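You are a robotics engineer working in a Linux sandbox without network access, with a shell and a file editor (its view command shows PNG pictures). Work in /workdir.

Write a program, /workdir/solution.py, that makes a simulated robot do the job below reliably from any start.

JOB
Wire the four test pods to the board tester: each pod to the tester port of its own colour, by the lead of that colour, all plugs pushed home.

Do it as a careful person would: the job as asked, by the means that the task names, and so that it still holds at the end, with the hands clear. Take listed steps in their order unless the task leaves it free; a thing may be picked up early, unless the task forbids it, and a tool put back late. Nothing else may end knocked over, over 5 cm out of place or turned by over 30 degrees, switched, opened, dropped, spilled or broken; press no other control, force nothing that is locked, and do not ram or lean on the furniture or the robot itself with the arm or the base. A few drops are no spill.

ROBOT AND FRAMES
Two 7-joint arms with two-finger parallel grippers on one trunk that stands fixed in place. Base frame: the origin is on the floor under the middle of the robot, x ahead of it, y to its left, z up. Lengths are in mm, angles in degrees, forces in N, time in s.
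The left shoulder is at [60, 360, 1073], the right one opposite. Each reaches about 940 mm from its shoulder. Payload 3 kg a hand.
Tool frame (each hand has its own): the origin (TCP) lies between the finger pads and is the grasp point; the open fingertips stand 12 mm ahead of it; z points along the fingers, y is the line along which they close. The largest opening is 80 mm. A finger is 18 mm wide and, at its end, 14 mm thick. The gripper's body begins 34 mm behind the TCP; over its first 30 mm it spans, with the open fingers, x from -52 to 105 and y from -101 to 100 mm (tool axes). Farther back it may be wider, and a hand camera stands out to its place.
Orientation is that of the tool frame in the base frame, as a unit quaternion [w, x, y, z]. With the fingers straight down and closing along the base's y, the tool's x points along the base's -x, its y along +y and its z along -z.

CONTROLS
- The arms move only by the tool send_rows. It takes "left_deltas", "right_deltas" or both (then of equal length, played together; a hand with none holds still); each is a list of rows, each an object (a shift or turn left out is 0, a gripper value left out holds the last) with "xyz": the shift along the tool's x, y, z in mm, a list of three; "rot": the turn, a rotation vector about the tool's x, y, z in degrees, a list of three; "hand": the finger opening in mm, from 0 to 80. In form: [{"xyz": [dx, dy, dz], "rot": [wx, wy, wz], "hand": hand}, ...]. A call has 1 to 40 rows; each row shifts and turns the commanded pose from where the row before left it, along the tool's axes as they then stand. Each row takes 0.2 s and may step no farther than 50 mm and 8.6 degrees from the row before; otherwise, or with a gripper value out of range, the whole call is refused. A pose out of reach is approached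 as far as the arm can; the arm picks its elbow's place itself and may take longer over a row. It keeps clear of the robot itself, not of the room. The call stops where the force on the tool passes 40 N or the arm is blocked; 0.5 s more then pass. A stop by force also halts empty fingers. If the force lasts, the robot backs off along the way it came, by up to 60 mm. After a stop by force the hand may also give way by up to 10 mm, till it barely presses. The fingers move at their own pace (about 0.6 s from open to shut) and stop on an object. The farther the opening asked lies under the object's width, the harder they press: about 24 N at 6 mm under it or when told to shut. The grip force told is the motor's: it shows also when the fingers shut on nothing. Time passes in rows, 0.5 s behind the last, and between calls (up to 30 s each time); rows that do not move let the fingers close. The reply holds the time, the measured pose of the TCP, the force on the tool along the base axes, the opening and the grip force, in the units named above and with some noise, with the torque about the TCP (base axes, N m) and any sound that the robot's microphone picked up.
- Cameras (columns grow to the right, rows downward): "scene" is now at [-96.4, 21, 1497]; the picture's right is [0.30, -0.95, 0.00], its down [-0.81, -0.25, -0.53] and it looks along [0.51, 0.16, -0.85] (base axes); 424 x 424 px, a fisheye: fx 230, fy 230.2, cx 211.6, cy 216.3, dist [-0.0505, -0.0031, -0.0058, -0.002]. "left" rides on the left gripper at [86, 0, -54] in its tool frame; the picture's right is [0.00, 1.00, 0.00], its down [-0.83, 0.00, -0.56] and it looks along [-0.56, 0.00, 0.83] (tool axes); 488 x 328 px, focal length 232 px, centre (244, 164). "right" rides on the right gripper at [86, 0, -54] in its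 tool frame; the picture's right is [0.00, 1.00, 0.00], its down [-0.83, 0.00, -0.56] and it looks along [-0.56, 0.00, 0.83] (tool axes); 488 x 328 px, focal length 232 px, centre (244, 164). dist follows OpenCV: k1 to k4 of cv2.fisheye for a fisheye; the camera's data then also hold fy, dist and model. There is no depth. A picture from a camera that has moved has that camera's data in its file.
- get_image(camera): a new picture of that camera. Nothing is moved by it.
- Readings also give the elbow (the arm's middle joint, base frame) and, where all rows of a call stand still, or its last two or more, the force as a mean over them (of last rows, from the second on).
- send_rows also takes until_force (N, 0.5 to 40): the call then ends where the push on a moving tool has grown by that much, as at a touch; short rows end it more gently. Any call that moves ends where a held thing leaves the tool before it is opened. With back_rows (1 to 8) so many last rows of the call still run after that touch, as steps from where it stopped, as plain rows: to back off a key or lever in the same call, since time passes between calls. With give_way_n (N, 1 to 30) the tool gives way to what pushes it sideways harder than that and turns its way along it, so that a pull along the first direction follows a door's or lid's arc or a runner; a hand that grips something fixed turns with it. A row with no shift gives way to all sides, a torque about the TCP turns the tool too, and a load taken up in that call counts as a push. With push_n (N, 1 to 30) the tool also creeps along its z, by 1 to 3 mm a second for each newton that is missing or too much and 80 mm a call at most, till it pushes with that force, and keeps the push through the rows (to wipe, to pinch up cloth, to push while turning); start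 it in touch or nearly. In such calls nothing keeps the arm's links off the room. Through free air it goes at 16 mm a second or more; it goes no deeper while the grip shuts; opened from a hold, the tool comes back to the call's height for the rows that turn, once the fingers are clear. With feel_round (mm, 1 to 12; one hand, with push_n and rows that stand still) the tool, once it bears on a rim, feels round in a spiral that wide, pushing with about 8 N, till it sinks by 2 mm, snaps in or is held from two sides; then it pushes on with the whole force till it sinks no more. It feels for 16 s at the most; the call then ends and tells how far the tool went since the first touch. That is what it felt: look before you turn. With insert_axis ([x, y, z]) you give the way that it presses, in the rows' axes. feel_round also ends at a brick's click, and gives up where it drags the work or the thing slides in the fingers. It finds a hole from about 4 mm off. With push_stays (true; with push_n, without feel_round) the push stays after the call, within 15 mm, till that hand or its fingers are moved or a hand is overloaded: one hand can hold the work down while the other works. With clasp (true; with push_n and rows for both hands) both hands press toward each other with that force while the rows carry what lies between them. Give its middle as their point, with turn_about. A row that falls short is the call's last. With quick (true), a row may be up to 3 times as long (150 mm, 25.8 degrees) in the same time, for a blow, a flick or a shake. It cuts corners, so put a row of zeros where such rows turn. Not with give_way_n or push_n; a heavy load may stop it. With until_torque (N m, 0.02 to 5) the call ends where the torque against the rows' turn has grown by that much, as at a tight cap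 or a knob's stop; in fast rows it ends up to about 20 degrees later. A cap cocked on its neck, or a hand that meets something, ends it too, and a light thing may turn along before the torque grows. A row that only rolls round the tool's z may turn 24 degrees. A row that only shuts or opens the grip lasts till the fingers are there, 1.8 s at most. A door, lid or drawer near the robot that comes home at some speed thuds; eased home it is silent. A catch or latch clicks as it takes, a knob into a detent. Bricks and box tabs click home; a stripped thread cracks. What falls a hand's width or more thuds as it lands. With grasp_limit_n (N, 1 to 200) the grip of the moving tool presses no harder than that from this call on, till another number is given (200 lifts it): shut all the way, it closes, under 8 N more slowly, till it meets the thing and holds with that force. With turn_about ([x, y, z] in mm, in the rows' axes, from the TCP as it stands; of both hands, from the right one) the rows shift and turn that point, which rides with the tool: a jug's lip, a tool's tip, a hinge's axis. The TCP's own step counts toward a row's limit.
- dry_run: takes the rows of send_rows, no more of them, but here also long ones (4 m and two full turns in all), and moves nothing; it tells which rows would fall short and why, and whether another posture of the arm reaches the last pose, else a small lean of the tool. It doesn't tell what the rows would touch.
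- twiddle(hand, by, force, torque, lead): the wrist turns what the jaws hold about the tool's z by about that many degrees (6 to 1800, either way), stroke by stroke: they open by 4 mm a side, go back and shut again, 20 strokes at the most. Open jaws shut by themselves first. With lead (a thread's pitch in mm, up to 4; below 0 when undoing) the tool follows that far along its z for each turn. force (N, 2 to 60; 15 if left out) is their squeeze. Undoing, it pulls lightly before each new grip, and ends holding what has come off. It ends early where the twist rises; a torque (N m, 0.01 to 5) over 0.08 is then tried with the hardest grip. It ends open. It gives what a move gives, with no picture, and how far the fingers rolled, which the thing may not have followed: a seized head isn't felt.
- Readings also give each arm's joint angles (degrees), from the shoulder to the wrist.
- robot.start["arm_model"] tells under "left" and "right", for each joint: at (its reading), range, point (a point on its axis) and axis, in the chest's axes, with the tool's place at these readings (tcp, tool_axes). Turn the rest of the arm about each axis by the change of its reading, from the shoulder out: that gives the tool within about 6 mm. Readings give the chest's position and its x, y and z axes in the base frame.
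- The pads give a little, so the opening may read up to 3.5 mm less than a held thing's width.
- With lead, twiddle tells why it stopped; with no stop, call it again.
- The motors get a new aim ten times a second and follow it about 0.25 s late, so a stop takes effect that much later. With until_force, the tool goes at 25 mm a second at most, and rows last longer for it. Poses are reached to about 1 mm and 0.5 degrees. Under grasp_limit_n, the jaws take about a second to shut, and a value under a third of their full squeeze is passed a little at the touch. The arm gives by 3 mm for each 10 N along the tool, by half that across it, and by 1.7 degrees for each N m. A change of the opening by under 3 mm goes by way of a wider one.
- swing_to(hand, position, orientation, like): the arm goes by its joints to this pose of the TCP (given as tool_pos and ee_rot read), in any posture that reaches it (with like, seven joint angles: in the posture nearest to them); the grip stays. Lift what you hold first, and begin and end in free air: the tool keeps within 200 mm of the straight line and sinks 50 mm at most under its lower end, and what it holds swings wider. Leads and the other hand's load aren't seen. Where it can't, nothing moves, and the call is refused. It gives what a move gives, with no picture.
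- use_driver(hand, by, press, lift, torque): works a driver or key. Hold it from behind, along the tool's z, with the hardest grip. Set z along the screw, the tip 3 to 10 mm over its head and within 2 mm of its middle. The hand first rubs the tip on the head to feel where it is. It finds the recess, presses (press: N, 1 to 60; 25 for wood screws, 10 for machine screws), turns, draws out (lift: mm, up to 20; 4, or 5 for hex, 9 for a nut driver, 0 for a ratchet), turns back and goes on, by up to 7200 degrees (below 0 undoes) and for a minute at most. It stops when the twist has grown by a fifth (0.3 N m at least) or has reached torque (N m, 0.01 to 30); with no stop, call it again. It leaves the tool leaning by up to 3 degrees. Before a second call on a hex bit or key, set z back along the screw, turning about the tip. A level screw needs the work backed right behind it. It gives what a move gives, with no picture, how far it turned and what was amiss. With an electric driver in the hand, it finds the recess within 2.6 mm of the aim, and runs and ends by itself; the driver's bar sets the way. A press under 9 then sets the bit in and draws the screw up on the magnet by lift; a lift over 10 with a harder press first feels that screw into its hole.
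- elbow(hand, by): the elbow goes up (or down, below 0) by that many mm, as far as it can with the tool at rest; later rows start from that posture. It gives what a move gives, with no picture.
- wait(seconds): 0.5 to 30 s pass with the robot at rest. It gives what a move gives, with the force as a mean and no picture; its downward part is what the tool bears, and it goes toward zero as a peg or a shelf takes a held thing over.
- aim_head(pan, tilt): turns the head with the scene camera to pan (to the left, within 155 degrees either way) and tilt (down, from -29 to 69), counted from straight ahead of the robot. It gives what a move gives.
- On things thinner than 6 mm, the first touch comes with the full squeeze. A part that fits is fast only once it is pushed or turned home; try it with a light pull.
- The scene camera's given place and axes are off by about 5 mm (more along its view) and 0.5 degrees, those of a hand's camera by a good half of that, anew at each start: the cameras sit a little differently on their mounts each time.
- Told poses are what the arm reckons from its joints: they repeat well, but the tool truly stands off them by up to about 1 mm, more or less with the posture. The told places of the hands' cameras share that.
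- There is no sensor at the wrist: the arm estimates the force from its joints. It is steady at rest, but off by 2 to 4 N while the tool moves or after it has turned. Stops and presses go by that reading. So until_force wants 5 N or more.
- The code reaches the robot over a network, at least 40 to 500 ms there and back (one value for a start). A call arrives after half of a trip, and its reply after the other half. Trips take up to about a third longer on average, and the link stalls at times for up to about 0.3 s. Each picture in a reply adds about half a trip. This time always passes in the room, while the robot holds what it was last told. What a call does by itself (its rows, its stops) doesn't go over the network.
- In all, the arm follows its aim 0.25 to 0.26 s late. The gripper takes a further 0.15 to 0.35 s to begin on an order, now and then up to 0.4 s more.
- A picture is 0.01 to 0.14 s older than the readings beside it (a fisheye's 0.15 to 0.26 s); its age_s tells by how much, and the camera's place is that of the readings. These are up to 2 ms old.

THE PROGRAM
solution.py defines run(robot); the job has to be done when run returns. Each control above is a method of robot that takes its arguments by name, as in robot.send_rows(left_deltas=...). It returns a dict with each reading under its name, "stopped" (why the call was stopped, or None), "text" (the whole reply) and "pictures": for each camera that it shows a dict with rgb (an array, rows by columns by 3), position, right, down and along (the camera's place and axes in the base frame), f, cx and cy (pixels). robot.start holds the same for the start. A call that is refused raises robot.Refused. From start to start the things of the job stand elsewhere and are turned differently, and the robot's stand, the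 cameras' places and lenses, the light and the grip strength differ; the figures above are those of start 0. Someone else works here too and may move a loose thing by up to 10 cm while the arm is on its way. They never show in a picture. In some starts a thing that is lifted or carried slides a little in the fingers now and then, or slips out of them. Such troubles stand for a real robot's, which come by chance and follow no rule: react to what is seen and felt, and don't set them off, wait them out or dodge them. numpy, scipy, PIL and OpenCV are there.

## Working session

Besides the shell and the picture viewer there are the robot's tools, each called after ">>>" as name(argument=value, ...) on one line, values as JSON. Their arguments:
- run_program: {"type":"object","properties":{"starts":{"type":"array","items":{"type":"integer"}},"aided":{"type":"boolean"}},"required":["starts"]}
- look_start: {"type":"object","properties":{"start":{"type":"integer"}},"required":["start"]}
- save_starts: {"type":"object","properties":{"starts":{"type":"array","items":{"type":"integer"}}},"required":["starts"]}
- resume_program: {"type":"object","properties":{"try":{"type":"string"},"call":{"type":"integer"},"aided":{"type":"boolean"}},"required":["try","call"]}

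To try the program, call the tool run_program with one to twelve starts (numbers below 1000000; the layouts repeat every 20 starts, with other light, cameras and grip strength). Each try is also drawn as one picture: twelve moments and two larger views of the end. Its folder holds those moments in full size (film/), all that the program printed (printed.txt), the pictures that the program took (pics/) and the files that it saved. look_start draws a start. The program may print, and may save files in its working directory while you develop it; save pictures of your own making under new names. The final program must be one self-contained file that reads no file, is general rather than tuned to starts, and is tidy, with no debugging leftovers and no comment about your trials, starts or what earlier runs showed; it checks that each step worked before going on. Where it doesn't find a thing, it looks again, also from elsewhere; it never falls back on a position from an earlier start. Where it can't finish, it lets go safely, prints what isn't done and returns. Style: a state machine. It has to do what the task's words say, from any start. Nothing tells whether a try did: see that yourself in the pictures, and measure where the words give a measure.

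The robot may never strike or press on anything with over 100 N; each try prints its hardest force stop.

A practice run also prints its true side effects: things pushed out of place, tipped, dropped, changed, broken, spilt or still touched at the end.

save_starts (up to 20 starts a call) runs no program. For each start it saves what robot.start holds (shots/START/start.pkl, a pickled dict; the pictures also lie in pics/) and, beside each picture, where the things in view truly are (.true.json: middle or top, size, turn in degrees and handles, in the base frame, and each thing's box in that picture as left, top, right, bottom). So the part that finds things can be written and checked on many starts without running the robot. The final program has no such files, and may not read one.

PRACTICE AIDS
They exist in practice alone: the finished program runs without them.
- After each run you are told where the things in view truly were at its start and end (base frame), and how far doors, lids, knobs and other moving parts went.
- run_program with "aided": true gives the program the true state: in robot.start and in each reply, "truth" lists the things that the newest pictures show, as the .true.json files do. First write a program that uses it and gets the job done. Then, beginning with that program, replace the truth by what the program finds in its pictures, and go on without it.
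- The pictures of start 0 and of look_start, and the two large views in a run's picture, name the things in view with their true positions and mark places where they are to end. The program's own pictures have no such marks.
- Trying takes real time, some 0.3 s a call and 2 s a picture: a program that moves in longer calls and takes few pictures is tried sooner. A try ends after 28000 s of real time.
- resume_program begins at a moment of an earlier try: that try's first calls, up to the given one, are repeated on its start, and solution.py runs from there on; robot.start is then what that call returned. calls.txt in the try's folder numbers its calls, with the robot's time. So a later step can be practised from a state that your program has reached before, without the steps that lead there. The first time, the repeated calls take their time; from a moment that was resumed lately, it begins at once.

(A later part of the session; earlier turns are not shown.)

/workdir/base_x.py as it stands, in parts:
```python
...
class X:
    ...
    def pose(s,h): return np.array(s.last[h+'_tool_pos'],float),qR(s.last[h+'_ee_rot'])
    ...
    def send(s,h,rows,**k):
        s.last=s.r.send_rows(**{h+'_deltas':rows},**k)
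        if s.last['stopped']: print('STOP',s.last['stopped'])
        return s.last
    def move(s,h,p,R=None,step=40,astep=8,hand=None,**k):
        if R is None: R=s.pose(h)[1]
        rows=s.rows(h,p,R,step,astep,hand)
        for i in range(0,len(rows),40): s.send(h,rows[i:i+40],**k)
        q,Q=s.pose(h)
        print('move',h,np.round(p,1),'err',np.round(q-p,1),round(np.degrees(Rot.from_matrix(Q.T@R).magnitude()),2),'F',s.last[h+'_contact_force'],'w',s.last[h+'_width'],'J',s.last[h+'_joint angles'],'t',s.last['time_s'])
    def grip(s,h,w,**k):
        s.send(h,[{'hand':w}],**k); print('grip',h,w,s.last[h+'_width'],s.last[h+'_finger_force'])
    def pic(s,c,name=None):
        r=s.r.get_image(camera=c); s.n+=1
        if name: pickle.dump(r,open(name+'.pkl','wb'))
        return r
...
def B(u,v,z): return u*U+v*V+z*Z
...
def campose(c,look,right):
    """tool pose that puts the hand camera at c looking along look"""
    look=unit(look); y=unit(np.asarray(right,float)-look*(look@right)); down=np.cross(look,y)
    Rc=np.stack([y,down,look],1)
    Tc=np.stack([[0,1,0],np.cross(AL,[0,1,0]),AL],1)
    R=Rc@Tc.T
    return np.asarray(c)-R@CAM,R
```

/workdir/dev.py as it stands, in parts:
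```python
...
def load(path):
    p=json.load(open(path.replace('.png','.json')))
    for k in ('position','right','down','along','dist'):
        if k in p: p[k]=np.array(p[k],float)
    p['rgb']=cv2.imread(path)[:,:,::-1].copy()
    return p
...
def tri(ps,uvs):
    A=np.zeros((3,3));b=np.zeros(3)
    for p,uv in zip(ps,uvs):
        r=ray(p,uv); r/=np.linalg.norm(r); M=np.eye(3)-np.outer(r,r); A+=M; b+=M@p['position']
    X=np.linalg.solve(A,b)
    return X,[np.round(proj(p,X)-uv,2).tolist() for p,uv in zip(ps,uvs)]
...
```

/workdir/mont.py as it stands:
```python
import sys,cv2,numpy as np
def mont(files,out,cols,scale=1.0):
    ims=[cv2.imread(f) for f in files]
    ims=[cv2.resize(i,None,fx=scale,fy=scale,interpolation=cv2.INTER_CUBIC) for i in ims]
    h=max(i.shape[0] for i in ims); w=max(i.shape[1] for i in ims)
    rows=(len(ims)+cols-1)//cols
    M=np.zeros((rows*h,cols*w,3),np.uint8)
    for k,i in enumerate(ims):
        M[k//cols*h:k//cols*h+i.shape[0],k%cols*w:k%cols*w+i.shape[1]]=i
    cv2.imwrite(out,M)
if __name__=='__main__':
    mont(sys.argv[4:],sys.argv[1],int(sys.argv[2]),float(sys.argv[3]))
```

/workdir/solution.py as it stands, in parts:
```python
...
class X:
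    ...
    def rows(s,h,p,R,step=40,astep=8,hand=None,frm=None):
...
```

View /workdir/v/a.png

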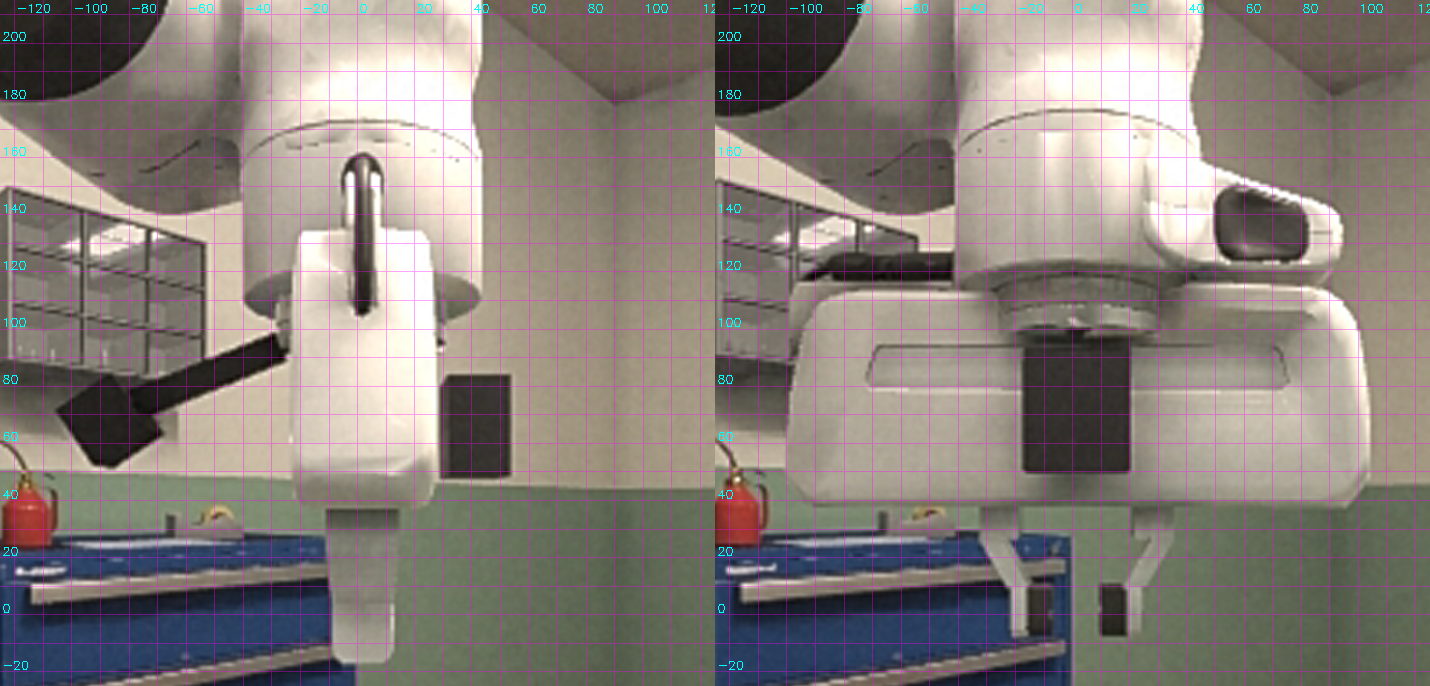

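View /workdir/v/b.png

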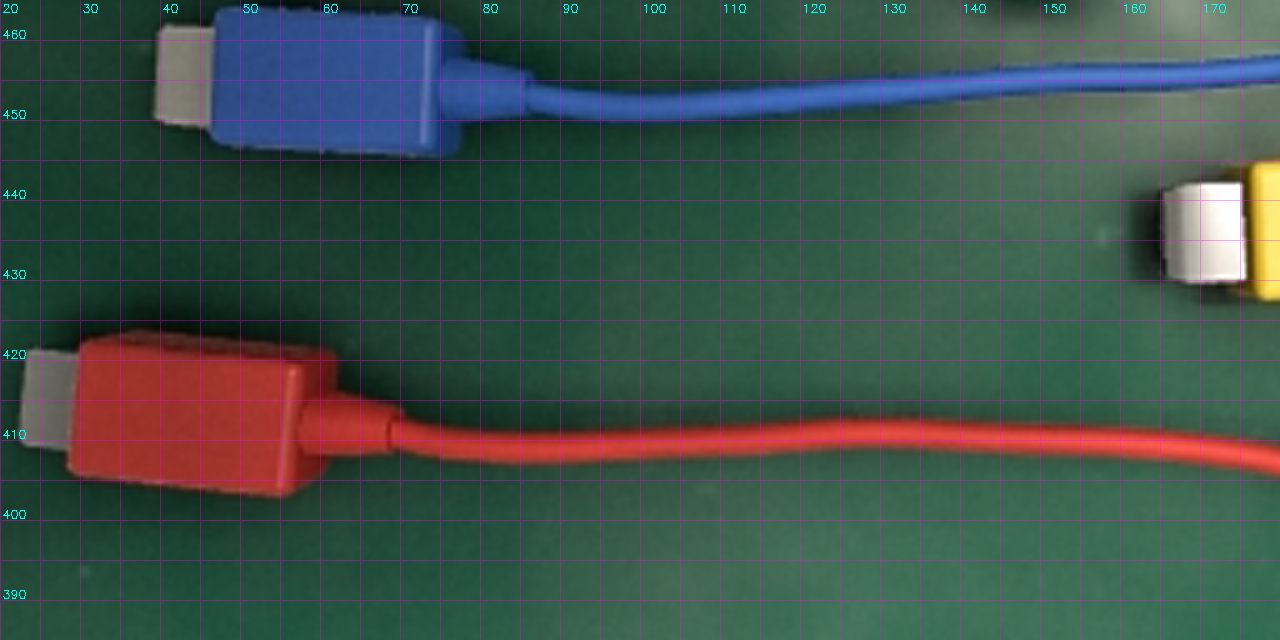

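```bash
cd /workdir; python3 - <<'E'
from dev import *
d='runs/002_start0/pics/'
ps=[load(d+n+'_left.png') for n in ('002','004','007','009','011','014')]
def c(k,x,y):
    s=1952/1916; return np.array([(x*s-976*(k%2))/2-.25,(y*s-656*(k//2))/2-.25])
obs={'redpod':[(0,766,424),(1,1529,317),(5,1605,1897)],'yelpod':[(0,681,424),(1,1345,318),(2,905,961),(5,1357,1899)],'blueport':[(0,557,440),(1,1067,348),(2,649,989),(4,692,1681)],'redport':[(0,509,440),(2,546,989),(4,564,1681)],'whiteport':[(0,460,440),(2,442,989)],'yelport':[(2,338,989),(3,1813,986)],'bluepod':[(0,287,425),(2,82,960),(3,1536,957)],'whitepod':[(0,200,426),(3,1354,957)]}
for k,o in obs.items():
    X,e=tri([ps[i] for i,_,_ in o],[c(*t) for t in o]); print(k,round(X@U,1),round(X@V,1),round(X[2],1),e)
E
cat base_x.py > solution.py; cat >> solution.py <<'E'
def truth(x):
    for t in x.last.get('truth',[]):
        if 'plug' in t['name']:
            c=np.array(t['centre']); print('   ',t['name'],round(c@U,1),round(c@V,1),c[2],t['yaw'],t['tilt'])
def run(robot):
    x=X(robot)
    p,R=campose(B(60,600,930),B(200,-120,-140),V*-1-U*.6); x.move('left',B(0,500,1050)); x.move('left',p,R); x.pic('left')
    h='right'
    c=np.array([445,171,765.5]); yaw=np.radians(-132-90); a=np.array([np.cos(yaw),np.sin(yaw),0])
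    al=np.radians(45)
    z=a*np.sin(al)-Z*np.cos(al); xx=a*np.cos(al)+Z*np.sin(al); R=np.stack([xx,np.cross(z,xx),z],1)
    g=c+a*(23.5-9-18); g[2]=760+14
    x.move(h,g+Z*150,R,hand=30); x.move(h,g+Z*40,R); x.pic(h); truth(x)
    x.move(h,g+Z*8,R); x.move(h,g-Z*6,R,step=2,until_force=6); x.pic(h); x.pic('left')
    x.move(h,x.pose(h)[0]+Z*1.5,R)
    x.grip(h,0); x.pic(h); g=x.pose(h)[0]
    x.move(h,g+Z*60,R,step=15); x.pic(h); x.pic('left'); truth(x)
    z=V*np.cos(al)-Z*np.sin(al); xx=-V*np.sin(al)-Z*np.cos(al); R2=np.stack([xx,np.cross(z,xx),z],1)
    x.move(h,B(260,470,860),R2,astep=6); x.pic(h); x.pic('left'); truth(x)
    x.move(h,B(322,516-9,830),R2); x.pic(h); x.pic('left'); truth(x)
E
```

```text
redpod 80.7 507.4 783.7 [[0.29, -0.25], [-0.18, 0.63], [-0.49, -0.18]]
yelpod 138.9 507.2 784.4 [[-0.08, -0.11], [0.28, 0.07], [0.27, 0.19], [-0.37, -0.03]]
blueport 223.1 516.1 790.4 [[0.15, -0.12], [-0.19, -0.14], [0.52, 0.19], [-0.95, 0.26]]
redport 255.0 516.1 790.7 [[-0.04, 0.04], [0.32, 0.1], [-0.28, -0.2]]
whiteport 287.2 516.1 789.9 [[-0.0, 0.0], [0.02, -0.01]]
yelport 319.1 516.2 790.8 [[-0.02, -0.03], [0.0, 0.04]]
bluepod 402.9 507.1 785.0 [[0.14, 0.16], [-0.13, -0.38], [-0.17, 0.06]]
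whitepod 460.4 507.1 786.1 [[-0.0, -0.02], [0.04, 0.05]]
```

>>> run_program(starts=[0], aided=true)

```text
start 0: the program ran to its end; ended at 22 s after 22 calls; force stops 0; side effects: test lead yellow a is still touched; picture: runs/003_start0/film.png
truly, at the start (base frame, mm): white lead middle [390.0, 85.0, 763.0]; white plug middle [508.0, -38.0, 765.0], turned -136.0 degrees; red lead middle [434.0, 125.0, 763.0]; red plug middle [326.0, 257.0, 765.0], turned -141.0 degrees; red plug middle [541.0, -8.0, 765.0], turned -141.0 degrees; yellow lead middle [573.0, 58.0, 763.0]; yellow plug middle [445.0, 171.0, 766.0], turned -132.0 degrees; yellow plug middle [701.0, -55.0, 765.0], turned -132.0 degrees; blue lead middle [482.0, 147.0, 763.0]; blue plug middle [368.0, 274.0, 765.0], turned -138.0 degrees; blue plug middle [592.0, 17.0, 765.0], turned -143.0 degrees; hand brush middle [650.0, 340.0, 799.0], turned 143.0 degrees
truly, at the end (base frame, mm): white lead middle [390.0, 85.0, 763.0]; white plug middle [508.0, -38.0, 765.0], turned -136.0 degrees; red lead middle [434.0, 125.0, 763.0]; red plug middle [326.0, 257.0, 765.0], turned -141.0 degrees; red plug middle [541.0, -8.0, 765.0], turned -141.0 degrees; yellow lead middle [654.0, 87.0, 829.0]; yellow plug middle [595.0, 140.0, 827.0], turned -46.0 degrees; blue lead middle [482.0, 147.0, 763.0]; blue plug middle [592.0, 17.0, 765.0], turned -143.0 degrees; hand brush middle [650.0, 340.0, 799.0], turned 143.0 degrees; scorched mouse shell middle [870.0, 21.0, 774.0], turned 107.0 degrees; reject bin middle [884.0, 502.0, 800.0], turned 132.0 degrees
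2] 0.26 F [0.5, 0.7, -1.2] w 80.0 J [1.8, -47.6, -0.5, 163.0, -0.4, 64.3, 1.5] t 1.0
move left [481.  324.8 847.2] err [-1.3  0.6  0.3] 0.47 F [3.1, -4.1, -2.1] w 80.0 J [-9.3, 35.6, -15.2, 135.8, 84.2, 103.0, 9.0] t 5.0
move right [447.6 168.7 924. ] err [-0.3  0.4  0.5] 0.29 F [0.6, -0.9, -0.2] w 29.7 J [34.7, 32.6, 10.5, 99.3, 45.7, 62.1, 58.6] t 7.4
move right [447.6 168.7 814. ] err [ 0.9 -0.2 -0.7] 0.17 F [-2.0, -3.5, 0.5] w 29.7 J [34.7, 44.5, 11.3, 96.9, 47.3, 54.7, 51.3] t 8.7
    white plug 386.1 332.3 765.0 -136.0 90
    red plug 48.8 412.2 765.0 -141.0 90
    red plug 388.2 376.9 765.0 -141.0 90
    yellow plug 193.7 435.6 766.0 -132.0 88
    yellow plug 534.6 456.8 765.0 -132.0 90
    blue plug 66.5 454.0 765.0 -138.0 90
    blue plug 406.6 430.6 765.0 -143.0 90
move right [447.6 168.7 782. ] err [-0.1  0.2 -0.3] 0.39 F [1.9, -1.9, -0.9] w 29.7 J [34.8, 48.3, 11.6, 95.3, 47.7, 52.8, 49.5] t 9.8
STOP stopped in row 5 (right hand): the force on the tool changed by as much as was asked; the commanded pose now lies on the row's line, as far along as the tool got
move right [447.6 168.7 768. ] err [ 0.2  0.4 10. ] 0.21 F [-2.7, -0.8, 2.2] w 29.4 J [34.7, 49.0, 11.6, 94.7, 47.6, 53.1, 49.7] t 11.3
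move right [447.8 169.1 779.5] err [ 0.   0.  -0.7] 0.16 F [-3.4, 0.0, 0.4] w 29.7 J [34.7, 48.9, 11.6, 94.8, 47.5, 53.2, 49.8] t 12.5
grip right 0 16.1 23.9
move right [447.8 169.  838.7] err [-0.3 -0.6  0.3] 0.29 F [-1.1, -0.4, 0.7] w 16.1 J [34.2, 41.5, 11.7, 98.1, 46.6, 56.0, 53.0] t 15.4
    red plug 48.8 412.2 765.0 -141.0 90
    yellow plug 194.5 434.9 826.0 -131.0 90
    blue plug 66.5 454.0 765.0 -138.0 90
move right [516.2 148.5 860. ] err [ 0.1  0.3 -0.6] 0.3 F [-4.4, 3.9, 1.6] w 16.1 J [55.0, 38.0, -6.8, 120.9, 0.9, -23.3, 5.2] t 20.3
    white plug 44.5 338.7 765.0 -136.0 90
    white plug 386.1 332.3 765.0 -136.0 90
    red plug 48.8 412.2 765.0 -141.0 90
    red plug 388.2 376.9 765.0 -141.0 90
    yellow plug 260.2 483.7 857.0 -45.0 3
    yellow plug 517.6 465.3 769.0 -149.0 74
    blue plug 66.5 454.0 765.0 -138.0 90
    blue plug 406.6 430.6 765.0 -143.0 90
move right [586.2 130.8 830. ] err [-0.4  0.2  0.8] 0.19 F [-3.5, 4.4, 1.4] w 16.1 J [42.4, 45.7, -1.2, 111.0, -7.7, -22.0, 5.3] t 21.7
    white plug 386.1 332.3 765.0 -136.0 90
    red plug 48.8 412.2 765.0 -141.0 90
    red plug 388.2 376.9 765.0 -141.0 90
    yellow plug 321.7 519.7 828.0 -45.0 2
    yellow plug 516.2 465.3 766.0 -149.0 90
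    blue plug 406.6 430.6 765.0 -143.0 90
```

```bash
cd /workdir; cat > show.sh <<'E'
#!/bin/bash
# show.sh run cols scale [from] [count] [pattern]
d=$(ls -d /workdir/runs/$1*/ | head -1)pics; cd $d
python3 /workdir/mont.py /workdir/v/a.png $2 $3 $(ls *.png | grep -v '^000' | grep "${6:-png}" | tail -n +${4:-1} | head -${5:-12})
ls *.png | grep -v '^000' | grep "${6:-png}"| tail -n +${4:-1} | head -${5:-12} | tr '\n' ' '
E
chmod +x show.sh; ./show.sh 003 3 1.2
```

```text
003_left.png 007_right.png 011_right.png 012_left.png 015_right.png 017_right.png 018_left.png 021_right.png 022_left.png 024_right.png 025_left.png 
```

View /workdir/v/a.png

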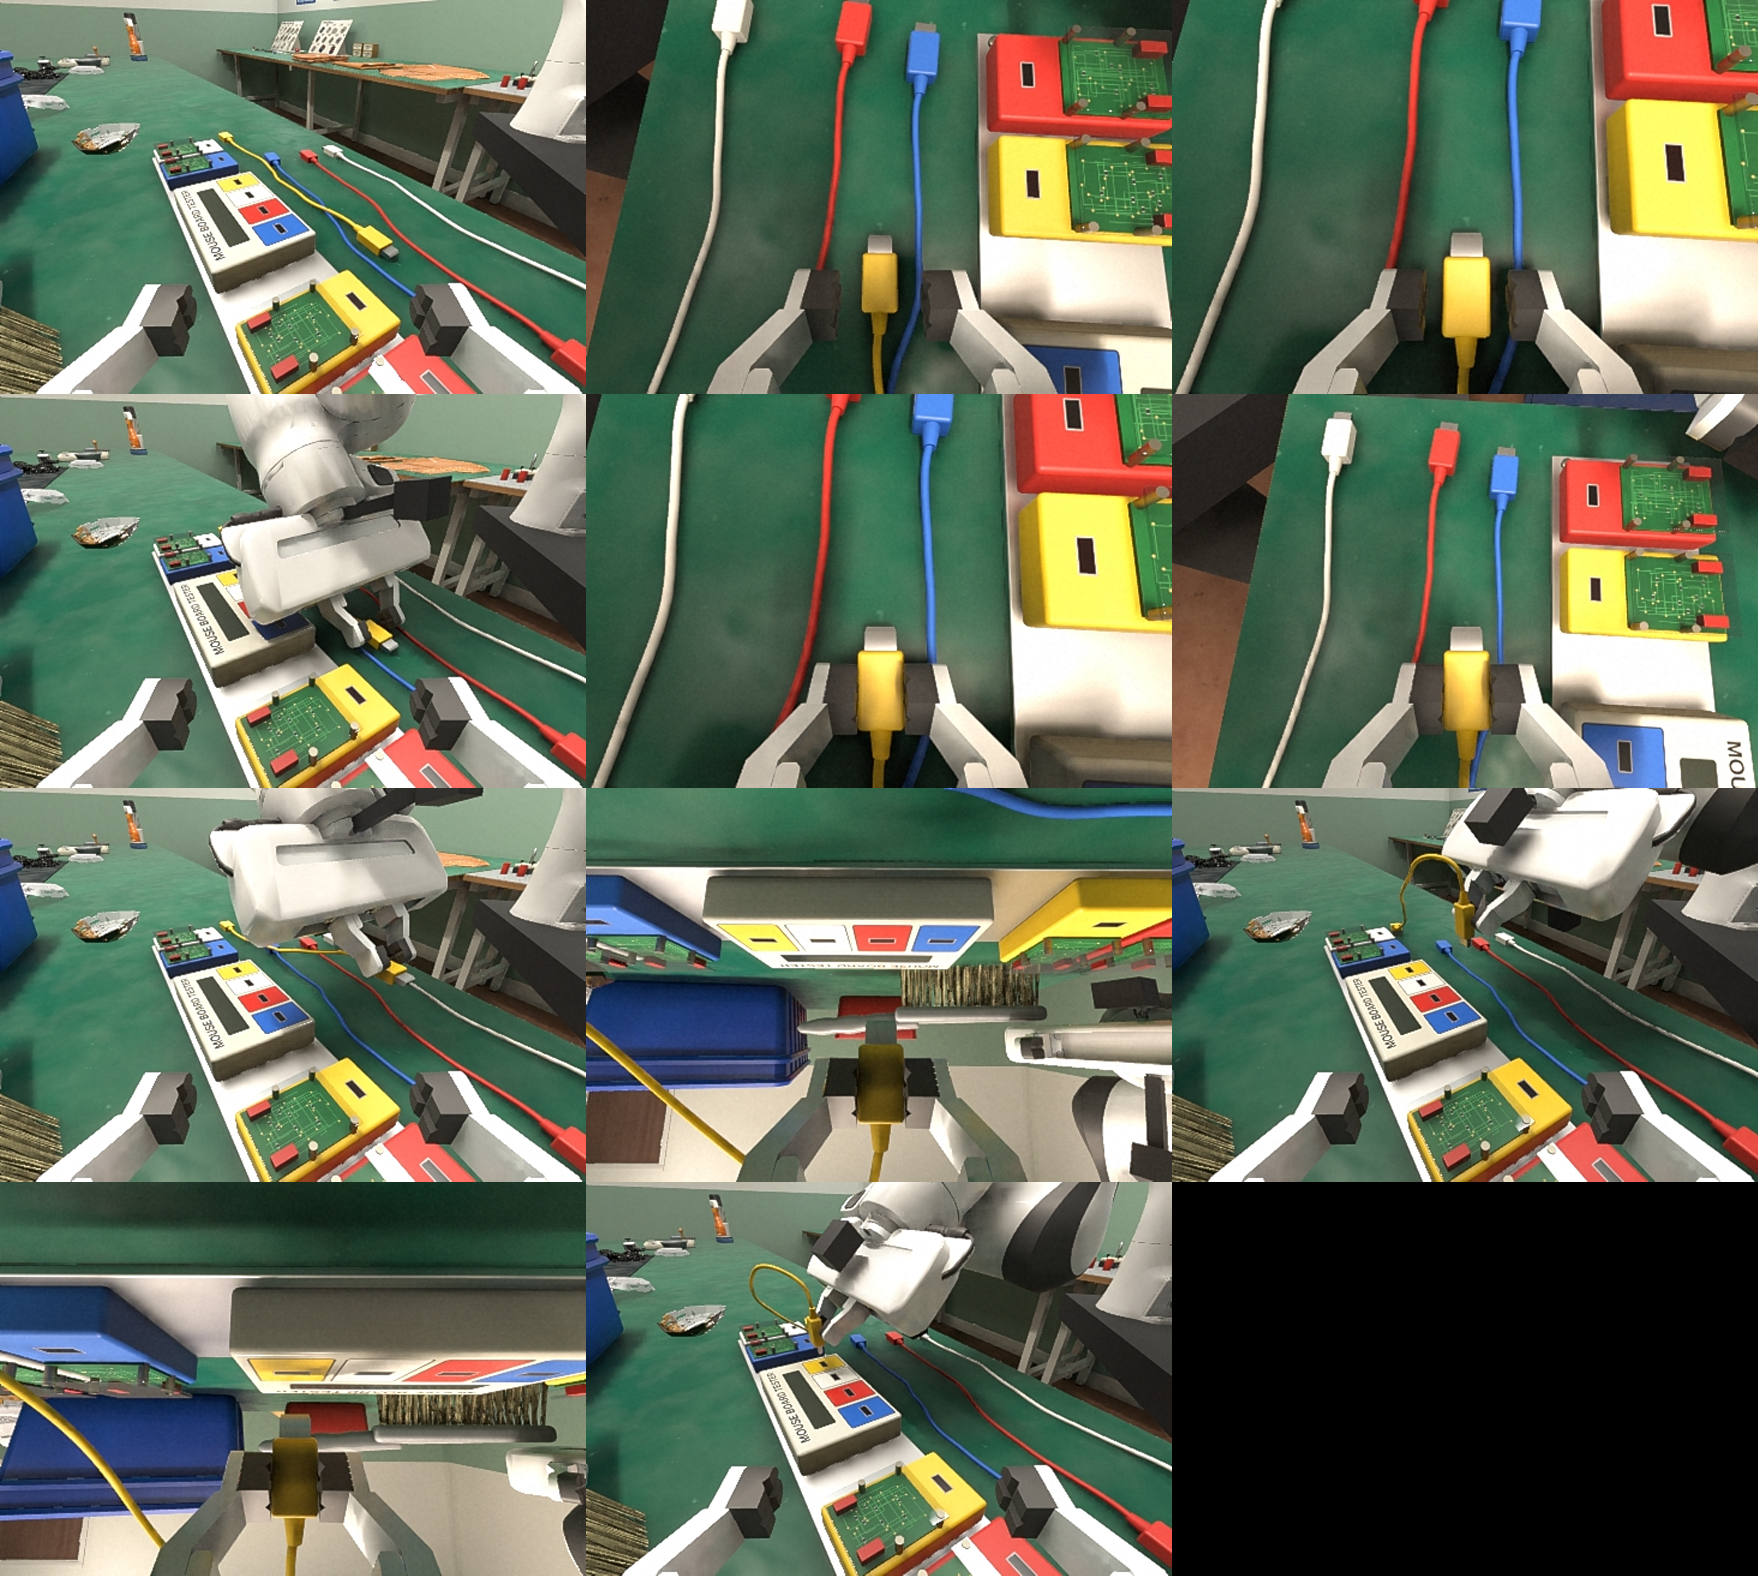

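```bash
cd /workdir; cat base_x.py > solution.py; cat >> solution.py <<'E'
def truth(x,n='yellow plug'):
    for t in x.last.get('truth',[]):
        if n in t['name']:
            c=np.array(t['centre']); print('   ',t['name'],round(c@U,1),round(c@V,1),c[2],t['yaw'],t['tilt'])
def st(x,h,tag=''):
    p,R=x.pose(h); F=np.array(x.last[h+'_contact_force']); print(tag,'uvz',round(p@U,1),round(p@V,1),p[2],'F',round(F@U,1),round(F@V,1),F[2],'w',x.last[h+'_width'],x.last['stopped'] and x.last['stopped'][:150],[l for l in x.last['text'].split('\n') if 'sound' in l or 'click' in l or 'felt' in l])
def run(robot):
    x=X(robot); x.last=robot.wait(seconds=.5); h='right'; al=np.radians(45)
    z=V*np.cos(al)-Z*np.sin(al); xx=-V*np.sin(al)-Z*np.cos(al); R=np.stack([xx,np.cross(z,xx),z],1)
    x.move(h,B(321.8,504,821),R); st(x,h); x.pic(h); x.pic('left'); truth(x)
    for i in range(18):
        x.send(h,[{'xyz':(R.T@-Z*1.).tolist()},{},{}]); st(x,h,i)
        if x.last['right_contact_force'][2]>24: break
    print(x.last['text'])
    x.pic(h); x.pic('left'); truth(x)
E
tail -3 runs/003_start0/calls.txt
```

```text
20 21.7 s send_rows
21 21.8 s get_image
22 21.9 s get_image
```

>>> resume_program(try="003_start0", call=22, aided=true)

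```text
start 0: the program ran to its end; ended at 46 s after 24 calls; force stops 0; side effects: test lead yellow a is still touched; picture: runs/004_start0/film.png
truly, at the start (base frame, mm): white lead middle [390.0, 85.0, 763.0]; white plug middle [508.0, -38.0, 765.0], turned -136.0 degrees; red lead middle [434.0, 125.0, 763.0]; red plug middle [326.0, 257.0, 765.0], turned -141.0 degrees; red plug middle [541.0, -8.0, 765.0], turned -141.0 degrees; yellow lead middle [573.0, 58.0, 763.0]; yellow plug middle [445.0, 171.0, 766.0], turned -132.0 degrees; yellow plug middle [701.0, -55.0, 765.0], turned -132.0 degrees; blue lead middle [482.0, 147.0, 763.0]; blue plug middle [368.0, 274.0, 765.0], turned -138.0 degrees; blue plug middle [592.0, 17.0, 765.0], turned -143.0 degrees; hand brush middle [650.0, 340.0, 799.0], turned 143.0 degrees
truly, at the end (base frame, mm): white lead middle [390.0, 85.0, 763.0]; red lead middle [434.0, 125.0, 763.0]; red plug middle [326.0, 257.0, 765.0], turned -141.0 degrees; yellow lead middle [655.0, 88.0, 821.0]; yellow plug middle [594.0, 137.0, 806.0], turned -46.0 degrees; yellow plug middle [694.0, -37.0, 766.0], turned -148.0 degrees; blue lead middle [482.0, 147.0, 763.0]; hand brush middle [650.0, 340.0, 799.0], turned 143.0 degrees; scorched mouse shell middle [870.0, 21.0, 774.0], turned 107.0 degrees; reject bin middle [884.0, 502.0, 800.0], turned 132.0 degrees
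move right [583.9 128.8 821. ] err [-0.7 -0.3  0. ] 0.35 F [-2.5, 4.0, 2.5] w 16.1 J [42.1, 46.7, -0.8, 111.1, -7.7, -22.7, 5.4] t 23.9
 uvz 321.5 503.2 821.0 F -4.6 1.1 2.5 w 16.1 None []
    yellow plug 321.0 516.2 818.0 -46.0 3
    yellow plug 516.2 465.3 766.0 -149.0 90
0 uvz 321.9 504.4 821.0 F -4.3 1.8 1.9 w 16.1 None []
1 uvz 321.8 504.4 819.3 F -4.7 0.2 3.7 w 16.1 None []
2 uvz 321.7 504.2 818.5 F -5.9 -0.6 2.8 w 16.1 None []
3 uvz 321.7 504.3 817.4 F -3.5 0.6 3.1 w 16.1 None []
4 uvz 321.7 504.3 816.3 F -5.9 0.4 3.5 w 16.1 None []
5 uvz 321.9 504.0 815.4 F -5.2 1.4 2.6 w 16.1 None []
6 uvz 321.9 504.2 814.2 F -4.4 -0.4 3.9 w 16.1 None []
7 uvz 322.2 504.2 813.7 F -3.1 0.1 4.0 w 16.1 None []
8 uvz 322.5 504.0 813.4 F -2.3 -1.0 5.1 w 16.1 None []
9 uvz 322.4 504.0 812.8 F -2.1 -1.8 6.3 w 16.1 None []
10 uvz 322.5 504.0 812.5 F -2.5 -1.8 6.7 w 16.1 None []
11 uvz 322.4 503.9 811.9 F -2.1 -1.5 7.9 w 16.1 None []
12 uvz 322.5 503.8 811.8 F -2.3 -2.1 8.7 w 16.1 None []
13 uvz 322.7 503.7 810.9 F -2.5 -3.3 9.6 w 16.1 None []
14 uvz 322.7 503.7 810.5 F -3.4 -3.1 10.5 w 16.1 None []
15 uvz 322.9 503.7 810.1 F -3.0 -3.3 11.8 w 16.1 None []
16 uvz 322.9 503.7 809.9 F -2.6 -3.3 13.1 w 16.1 None []
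17 uvz 322.9 503.5 809.4 F -1.9 -2.9 14.4 w 16.1 None []
time_s: 46.0
left_tool_pos: [479.4, 325.1, 847.6]
left_ee_rot: [0.448, 0.544, -0.422, 0.57]
left_contact_force: [4.2, -4.0, -3.4]
left_mean force: [4.35, -3.92, -3.31]
left_torque: [-0.13, -0.37, -0.46]
left_width: 80.0
left_finger_force: 0.1
left_joint angles: [-9.3, 35.5, -15.2, 135.9, 84.1, 102.9, 8.9]
left_elbow: [300.9, 422.0, 1284.1]
right_tool_pos: [584.4, 127.7, 809.4]
right_ee_rot: [0.356, -0.351, 0.854, 0.147]
right_contact_force: [-3.4, -0.7, 14.4]
right_mean force: [-3.7, -0.66, 14.51]
right_torque: [-0.22, 0.36, 0.49]
right_width: 16.1
right_finger_force: 23.9
right_joint angles: [42.3, 48.6, -1.1, 110.0, -7.4, -24.1, 5.2]
right_elbow: [276.9, -165.1, 1219.9]
right joints allow a turn about the tool's z of: [190.0, -270.0]
chest position: [-0.2, -0.1, 1073.1]
chest axes: [[1.0, 0.0, 0.0002], [0.0, 1.0, 0.0002], [-0.0002, -0.0002, 1.0]]
head pan, tilt: [17.3, 58.0]
    yellow plug 323.1 516.9 806.0 -46.0 4
    yellow plug 516.9 464.6 766.0 -148.0 89
```

```bash
cd /workdir; cat > crop.py <<'E'
import sys,cv2,numpy as np,glob
# crop.py run scale cols name:x0,y0,x1,y1 ...
d=glob.glob('/workdir/runs/%s*/'%sys.argv[1])[0]+'pics/'; s=float(sys.argv[2]); cols=int(sys.argv[3]); ims=[]
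for a in sys.argv[4:]:
    n,b=a.split(':'); b=[int(v) for v in b.split(',')]
    im=cv2.imread(glob.glob(d+n+'*.png')[0])[b[1]:b[3],b[0]:b[2]]
    ims.append(cv2.resize(im,None,fx=s,fy=s,interpolation=cv2.INTER_CUBIC))
h=max(i.shape[0] for i in ims); w=max(i.shape[1] for i in ims); rows=(len(ims)+cols-1)//cols
M=np.zeros((rows*h,cols*w,3),np.uint8)
for k,i in enumerate(ims): M[k//cols*h:k//cols*h+i.shape[0],k%cols*w:k%cols*w+i.shape[1]]=i
cv2.imwrite('/workdir/v/a.png',M)
E
ls runs/004*/pics | grep png | tr '\n' ' '; L=($(ls runs/004*/pics | grep left.png | tail -2)); R=($(ls runs/004*/pics | grep right.png | tail -2)); python3 crop.py 004 4 2 ${R[0]%.png}:170,150,320,290 ${L[0]%.png}:130,60,280,200 ${R[1]%.png}:170,150,320,290 ${L[1]%.png}:130,60,280,200
```

```text
026_left.png 029_right.png 030_left.png 053_right.png 054_left.png 
```

View /workdir/v/a.png

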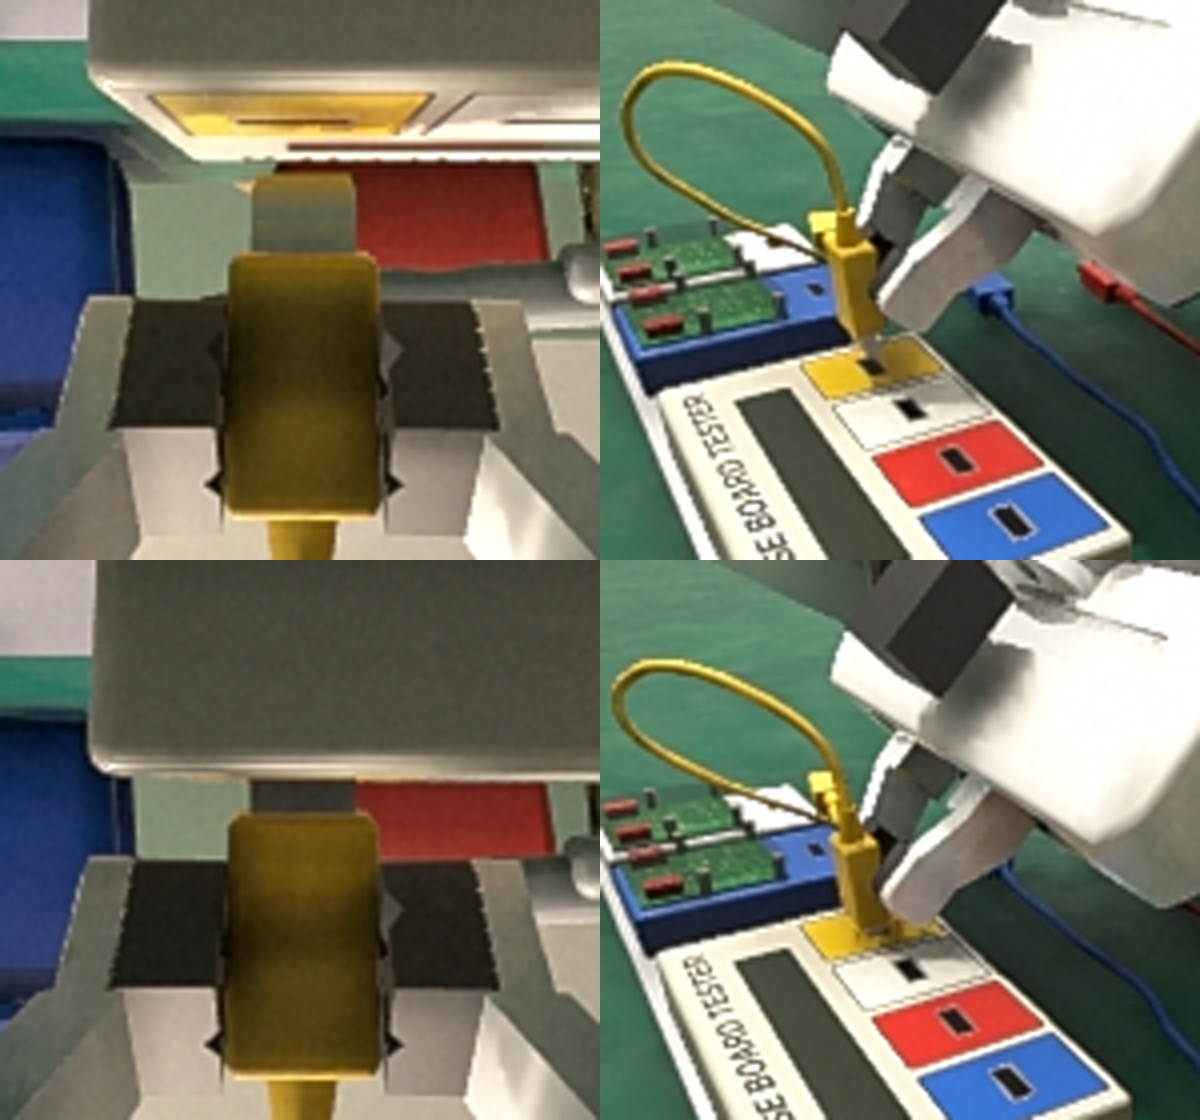

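```bash
cd /workdir; python3 - <<'E'
s=open('solution.py').read()
i=s.index('def run(robot)')
open('exp_head.py','w').write(s[:i])
E
cat exp_head.py > solution.py; cat >> solution.py <<'E'
def run(robot):
    x=X(robot); x.last=robot.wait(seconds=.5); h='right'; al=np.radians(45)
    R=x.pose(h)[1]
    for i in range(12):
        x.send(h,[{'xyz':(R.T@-Z*1.).tolist()},{},{}]); st(x,h,i)
        if x.last['right_contact_force'][2]>30: break
    print(x.last['text'][-300:])
    x.pic(h); x.pic('left'); truth(x)
    x.send(h,[{'xyz':(R.T@Z*1.).tolist()}]*9+[{},{}]); st(x,h,i)
    x.grip(h,21); st(x,h); x.pic('left'); truth(x)
    x.move(h,x.pose(h)[0]-R[:,2]*40); x.pic(h); x.pic('left'); truth(x)
E
tail -1 runs/004_start0/calls.txt
```

```text
46 46.2 s get_image
```

>>> resume_program(try="004_start0", call=46, aided=true)

```text
start 0: the program ran to its end; ended at 69 s after 21 calls; force stops 0; side effects: none; picture: runs/005_start0/film.png
truly, at the start (base frame, mm): white lead middle [390.0, 85.0, 763.0]; white plug middle [508.0, -38.0, 765.0], turned -136.0 degrees; red lead middle [434.0, 125.0, 763.0]; red plug middle [326.0, 257.0, 765.0], turned -141.0 degrees; red plug middle [541.0, -8.0, 765.0], turned -141.0 degrees; yellow lead middle [573.0, 58.0, 763.0]; yellow plug middle [445.0, 171.0, 766.0], turned -132.0 degrees; yellow plug middle [701.0, -55.0, 765.0], turned -132.0 degrees; blue lead middle [482.0, 147.0, 763.0]; blue plug middle [368.0, 274.0, 765.0], turned -138.0 degrees; blue plug middle [592.0, 17.0, 765.0], turned -143.0 degrees; hand brush middle [650.0, 340.0, 799.0], turned 143.0 degrees
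truly, at the end (base frame, mm): white lead middle [390.0, 85.0, 763.0]; white plug middle [508.0, -38.0, 765.0], turned -136.0 degrees; red lead middle [434.0, 125.0, 763.0]; red plug middle [326.0, 257.0, 765.0], turned -141.0 degrees; red plug middle [541.0, -8.0, 765.0], turned -141.0 degrees; yellow lead middle [654.0, 88.0, 820.0]; yellow plug middle [593.0, 137.0, 803.0], turned -46.0 degrees; yellow plug middle [694.0, -37.0, 766.0], turned -147.0 degrees; blue lead middle [482.0, 147.0, 763.0]; blue plug middle [592.0, 17.0, 765.0], turned -143.0 degrees; hand brush middle [650.0, 340.0, 799.0], turned 143.0 degrees; scorched mouse shell middle [870.0, 21.0, 774.0], turned 107.0 degrees; reject bin middle [884.0, 502.0, 800.0], turned 132.0 degrees
0 uvz 323.1 503.4 806.6 F -0.5 -2.3 12.6 w 16.1 None []
1 uvz 322.8 503.5 805.8 F -1.3 -3.1 12.7 w 16.1 None []
2 uvz 322.8 503.5 805.8 F -1.4 -3.4 13.7 w 16.1 None []
3 uvz 322.8 503.5 805.7 F -1.6 -3.4 15.6 w 16.1 None []
4 uvz 322.9 503.5 805.7 F -2.0 -4.2 17.3 w 16.1 None []
5 uvz 322.9 503.5 805.6 F -2.2 -5.6 18.6 w 16.1 None []
6 uvz 322.9 503.5 805.6 F -2.2 -5.9 20.3 w 16.1 None []
7 uvz 322.8 503.4 805.5 F -0.9 -7.7 22.7 w 16.1 None []
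8 uvz 322.9 503.3 805.5 F -2.6 -6.7 23.3 w 16.1 None []
9 uvz 322.8 503.4 805.4 F -1.6 -8.6 25.3 w 16.1 None []
10 uvz 322.9 503.3 805.4 F -1.4 -9.6 26.9 w 16.1 None []
11 uvz 322.9 503.3 805.3 F -1.1 -10.7 28.2 w 16.1 None []
nt angles: [42.4, 49.5, -1.3, 109.7, -7.1, -25.5, 5.1]
right_elbow: [278.0, -162.9, 1215.0]
right joints allow a turn about the tool's z of: [190.0, -270.0]
chest position: [-0.5, -0.2, 1072.9]
chest axes: [[1.0, 0.0, 0.0006], [0.0, 1.0, 0.0003], [-0.0006, -0.0003, 1.0]]
head pan, tilt: [17.3, 58.0]
    yellow plug 322.4 516.2 803.0 -46.0 3
    yellow plug 516.9 464.6 766.0 -147.0 89
11 uvz 322.9 503.6 805.5 F -2.9 -3.2 12.5 w 16.1 None []
grip right 21 21.2 0.1
 uvz 322.9 503.5 805.5 F -4.5 1.0 2.5 w 21.2 None []
    yellow plug 322.4 516.2 803.0 -46.0 4
    yellow plug 516.9 464.6 766.0 -147.0 89
move right [564.2 107.6 833.6] err [-0.4  1.3 -4.8] 0.63 F [-2.6, 4.2, 1.3] w 21.2 J [42.8, 42.9, -1.6, 117.8, -6.9, -25.7, 4.9] t 68.2
    yellow plug 322.4 516.2 803.0 -46.0 4
    yellow plug 516.9 464.6 766.0 -147.0 89
```

```bash
cd /workdir; cat exp_head.py > solution.py; cat >> solution.py <<'E'
def run(robot):
    x=X(robot); x.last=robot.wait(seconds=.5); h='right'; al=np.radians(45)
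    z=V*np.cos(al)-Z*np.sin(al); xx=-V*np.sin(al)-Z*np.cos(al); R=np.stack([xx,np.cross(z,xx),z],1)
    def d(v,n=1,**k):
        x.send(h,[{'xyz':(R.T@v/n).tolist()}]*n+[{},{}],**k)
    def goto(p):
        for i in range(2): d(p-x.pose(h)[0])
    for du,dv in [(0,0),(0,1),(0,2),(0,3),(0,-1),(0,-2),(0,-3),(1.5,0),(2.5,0),(3.5,0),(-1.5,0),(-2.5,0),(-3.5,0)]:
        goto(B(322.9+du,503.7+dv,818)); p=x.pose(h)[0]
        d(-Z*11,6); st(x,h,f'{du} {dv} from {p@U-322.9:.1f} {p@V-503.7:.1f} {p[2]}'); d(Z*11,3)
    truth(x); x.pic('left'); truth(x)
    goto(B(322.9+1,503.7+3,816))
    x.send(h,[{}]*2,push_n=20,feel_round=4,insert_axis=(R.T@-Z).tolist()); st(x,h); print(x.last['text']); print(x.last.keys())
    x.pic('left'); truth(x)
E
```

```text
(no output)
```

>>> resume_program(try="003_start0", call=22, aided=true)

```text
start 0: the program ran to its end; ended at 113 s after 58 calls; force stops 0; side effects: test lead yellow a is still touched; picture: runs/006_start0/film.png
truly, at the start (base frame, mm): white lead middle [390.0, 85.0, 763.0]; white plug middle [508.0, -38.0, 765.0], turned -136.0 degrees; red lead middle [434.0, 125.0, 763.0]; red plug middle [326.0, 257.0, 765.0], turned -141.0 degrees; red plug middle [541.0, -8.0, 765.0], turned -141.0 degrees; yellow lead middle [573.0, 58.0, 763.0]; yellow plug middle [445.0, 171.0, 766.0], turned -132.0 degrees; yellow plug middle [701.0, -55.0, 765.0], turned -132.0 degrees; blue lead middle [482.0, 147.0, 763.0]; blue plug middle [368.0, 274.0, 765.0], turned -138.0 degrees; blue plug middle [592.0, 17.0, 765.0], turned -143.0 degrees; hand brush middle [650.0, 340.0, 799.0], turned 143.0 degrees
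truly, at the end (base frame, mm): white lead middle [390.0, 85.0, 763.0]; red lead middle [434.0, 125.0, 763.0]; red plug middle [326.0, 257.0, 765.0], turned -141.0 degrees; yellow lead middle [653.0, 87.0, 820.0]; yellow plug middle [593.0, 136.0, 802.0], turned -46.0 degrees; yellow plug middle [693.0, -38.0, 766.0], turned -147.0 degrees; blue lead middle [482.0, 147.0, 763.0]; hand brush middle [650.0, 340.0, 799.0], turned 143.0 degrees; scorched mouse shell middle [870.0, 21.0, 774.0], turned 107.0 degrees; reject bin middle [884.0, 502.0, 800.0], turned 132.0 degrees
.9 813.8 F -3.7 -1.4 13.4 w 16.1 None []
3.5 0 from 3.4 0.6 818.3 uvz 326.0 504.4 813.7 F -4.0 0.1 13.6 w 16.1 None []
-1.5 0 from -2.2 -0.2 817.4 uvz 321.0 504.5 813.9 F -4.9 -2.3 14.0 w 16.1 None []
-2.5 0 from -2.7 0.5 818.4 uvz 320.7 504.2 813.9 F -3.1 -1.7 13.9 w 16.1 None []
-3.5 0 from -3.9 -0.2 818.2 uvz 319.2 504.2 814.1 F -4.4 -2.7 13.3 w 16.1 None []
    yellow plug 318.9 516.9 815.0 -45.0 3
    yellow plug 318.9 516.9 815.0 -45.0 3
STOP stopped in row 2 (right hand): it sank and bears again, or is held from two sides; the commanded pose is now the measured one
 uvz 322.9 502.3 804.8 F -3.5 1.1 2.8 w 16.1 stopped in row 2 (right hand): it sank and bears again, or is held from two sides; the commanded pose is now the measured one []
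time_s: 112.5
left_tool_pos: [479.8, 325.4, 847.4]
left_ee_rot: [0.448, 0.544, -0.422, 0.57]
left_contact_force: [3.1, -4.6, -1.0]
left_mean force: [3.63, -4.65, -1.27]
left_torque: [0.12, -0.13, -0.41]
left_width: 80.0
left_finger_force: 0.0
left_joint angles: [-9.4, 35.5, -15.2, 135.9, 84.1, 102.8, 8.9]
left_elbow: [301.0, 421.9, 1284.0]
right_tool_pos: [583.5, 126.9, 804.8]
right_ee_rot: [0.372, -0.347, 0.847, 0.153]
right_contact_force: [-1.7, 3.2, 2.8]
right_mean force: [-3.45, 2.46, 10.87]
right_torque: [-0.06, 0.53, 0.54]
right_width: 16.1
right_finger_force: 23.8
right_joint angles: [42.6, 50.0, -1.1, 110.2, -5.4, -27.8, 3.7]
right_elbow: [278.0, -161.0, 1212.9]
right joints allow a turn about the tool's z of: [180.0, -260.0]
the right tool went since the first touch: [-3.5, -2.6, -9.3]
chest position: [0.1, 0.1, 1073.1]
chest axes: [[1.0, 0.0, -0.0001], [0.0, 1.0, -0.0001], [0.0001, 0.0001, 1.0]]
head pan, tilt: [17.3, 58.0]
heard: snap
stopped in row 2 (right hand): it sank and bears again, or is held from two sides; the commanded pose is now the measured one
dict_keys(['stopped', 'text', 'time_s', 'left_tool_pos', 'left_ee_rot', 'left_contact_force', 'left_mean force', 'left_torque', 'left_width', 'left_finger_force', 'left_joint angles', 'left_elbow', 'right_tool_pos', 'right_ee_rot', 'right_contact_force', 'right_mean force', 'right_torque', 'right_width', 'right_finger_force', 'right_joint angles', 'right_elbow', "right joints allow a turn about the tool's z of", 'the right tool went since the first touch', 'chest position', 'chest axes', 'head pan, tilt', 'heard', 'stopped in row 2 (right hand)', 'truth', 'pictures'])
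    yellow plug 323.1 515.5 802.0 -46.0 0
    yellow plug 516.9 463.2 766.0 -147.0 90
```

```bash
cd /workdir; head -14 runs/006_start0/printed.txt; tail -5 runs/006_start0/calls.txt
```

```text
0 0 from 0.6 0.3 818.2 uvz 322.9 503.6 810.6 F -4.0 -1.6 10.4 w 16.1 None []
0 1 from -0.2 1.7 818.6 uvz 323.1 504.9 811.0 F -3.8 -0.6 10.1 w 16.1 None []
0 2 from 0.5 2.4 818.3 uvz 323.4 505.7 811.0 F -4.2 -3.1 10.3 w 16.1 None []
0 3 from -0.1 3.6 818.3 uvz 323.4 506.3 811.1 F -3.5 -0.6 11.5 w 16.1 None []
0 -1 from 0.1 -1.2 818.7 uvz 322.9 505.0 811.3 F -3.5 4.3 9.4 w 16.1 None []
0 -2 from -0.0 -1.8 817.9 uvz 323.0 503.2 810.4 F -3.8 0.1 9.3 w 16.1 None []
0 -3 from 0.7 -3.2 817.3 uvz 323.4 501.7 810.4 F -3.9 1.5 9.3 w 16.1 None []
1.5 0 from 1.0 0.4 817.8 uvz 323.4 503.1 810.6 F -3.9 -4.3 9.5 w 16.1 None []
2.5 0 from 2.9 -0.2 817.8 uvz 324.8 503.9 813.8 F -3.7 -1.4 13.4 w 16.1 None []
3.5 0 from 3.4 0.6 818.3 uvz 326.0 504.4 813.7 F -4.0 0.1 13.6 w 16.1 None []
-1.5 0 from -2.2 -0.2 817.4 uvz 321.0 504.5 813.9 F -4.9 -2.3 14.0 w 16.1 None []
-2.5 0 from -2.7 0.5 818.4 uvz 320.7 504.2 813.9 F -3.1 -1.7 13.9 w 16.1 None []
-3.5 0 from -3.9 -0.2 818.2 uvz 319.2 504.2 814.1 F -4.4 -2.7 13.3 w 16.1 None []
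    yellow plug 318.9 516.9 815.0 -45.0 3
76 104.2 s get_image
77 105.5 s send_rows
78 106.7 s send_rows
79 112.5 s send_rows
80 112.5 s get_image
```

```bash
cd /workdir; cat exp_head.py > solution.py; cat >> solution.py <<'E'
def run(robot):
    x=X(robot); h='right'
    def ori(al,a,roll=0):
        al=np.radians(al); z=a*np.sin(al)-Z*np.cos(al); xx=a*np.cos(al)+Z*np.sin(al)
        return Rot.from_rotvec(a*np.radians(roll)).as_matrix()@np.stack([xx,np.cross(z,xx),z],1)
    x.move(h,B(600,400,950),ori(0,-V),hand=24)
    for al,a,roll,z0 in [(0,-V,0,778),(25,-V,0,780),(-25,-V,0,780),(-35,-V,0,786),(-45,-V,0,800),(-45,-U,0,800),(35,-U,0,780),(45,-U,0,780),(52,-U,0,782),(60,-U,0,792),(0,-U,30,795),(45,-U,12,790)]:
        if al==-45 and a is not None and a@U<-.5: continue
        R=ori(al,a,roll); P=B(620,440 if a@V<-.5 else 420,0)
        x.send(h,x.rows(h,x.pose(h)[0]+Z*40,x.pose(h)[1])+x.rows(h,P+Z*(z0+30),R,frm=(x.pose(h)[0]+Z*40,x.pose(h)[1]))+[{},{}])
        x.send(h,x.rows(h,P+Z*z0,R)+[{},{}]); F0=x.last['right_mean force'][2]; T0=np.array(x.last['right_torque'])
        out=[]
        for i in range(16):
            x.send(h,[{'xyz':(R.T@-Z*2.5).tolist()},{},{}]); F=x.last['right_mean force'][2]-F0; out.append((x.pose(h)[0][2]-760,round(F,1)))
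            if F>7: break
        T=np.array(x.last['right_torque'])-T0
        print(al,roll,[(round(float(a),1),float(b)) for a,b in out[-4:]],'lever',np.round(np.cross(Z,T)/F*1000@np.stack([U,V],1)),'ori err',round(np.degrees(Rot.from_matrix(x.pose(h)[1].T@R).magnitude()),1))
    x.move(h,x.pose(h)[0]+Z*100)
E
```

```text
(no output)
```

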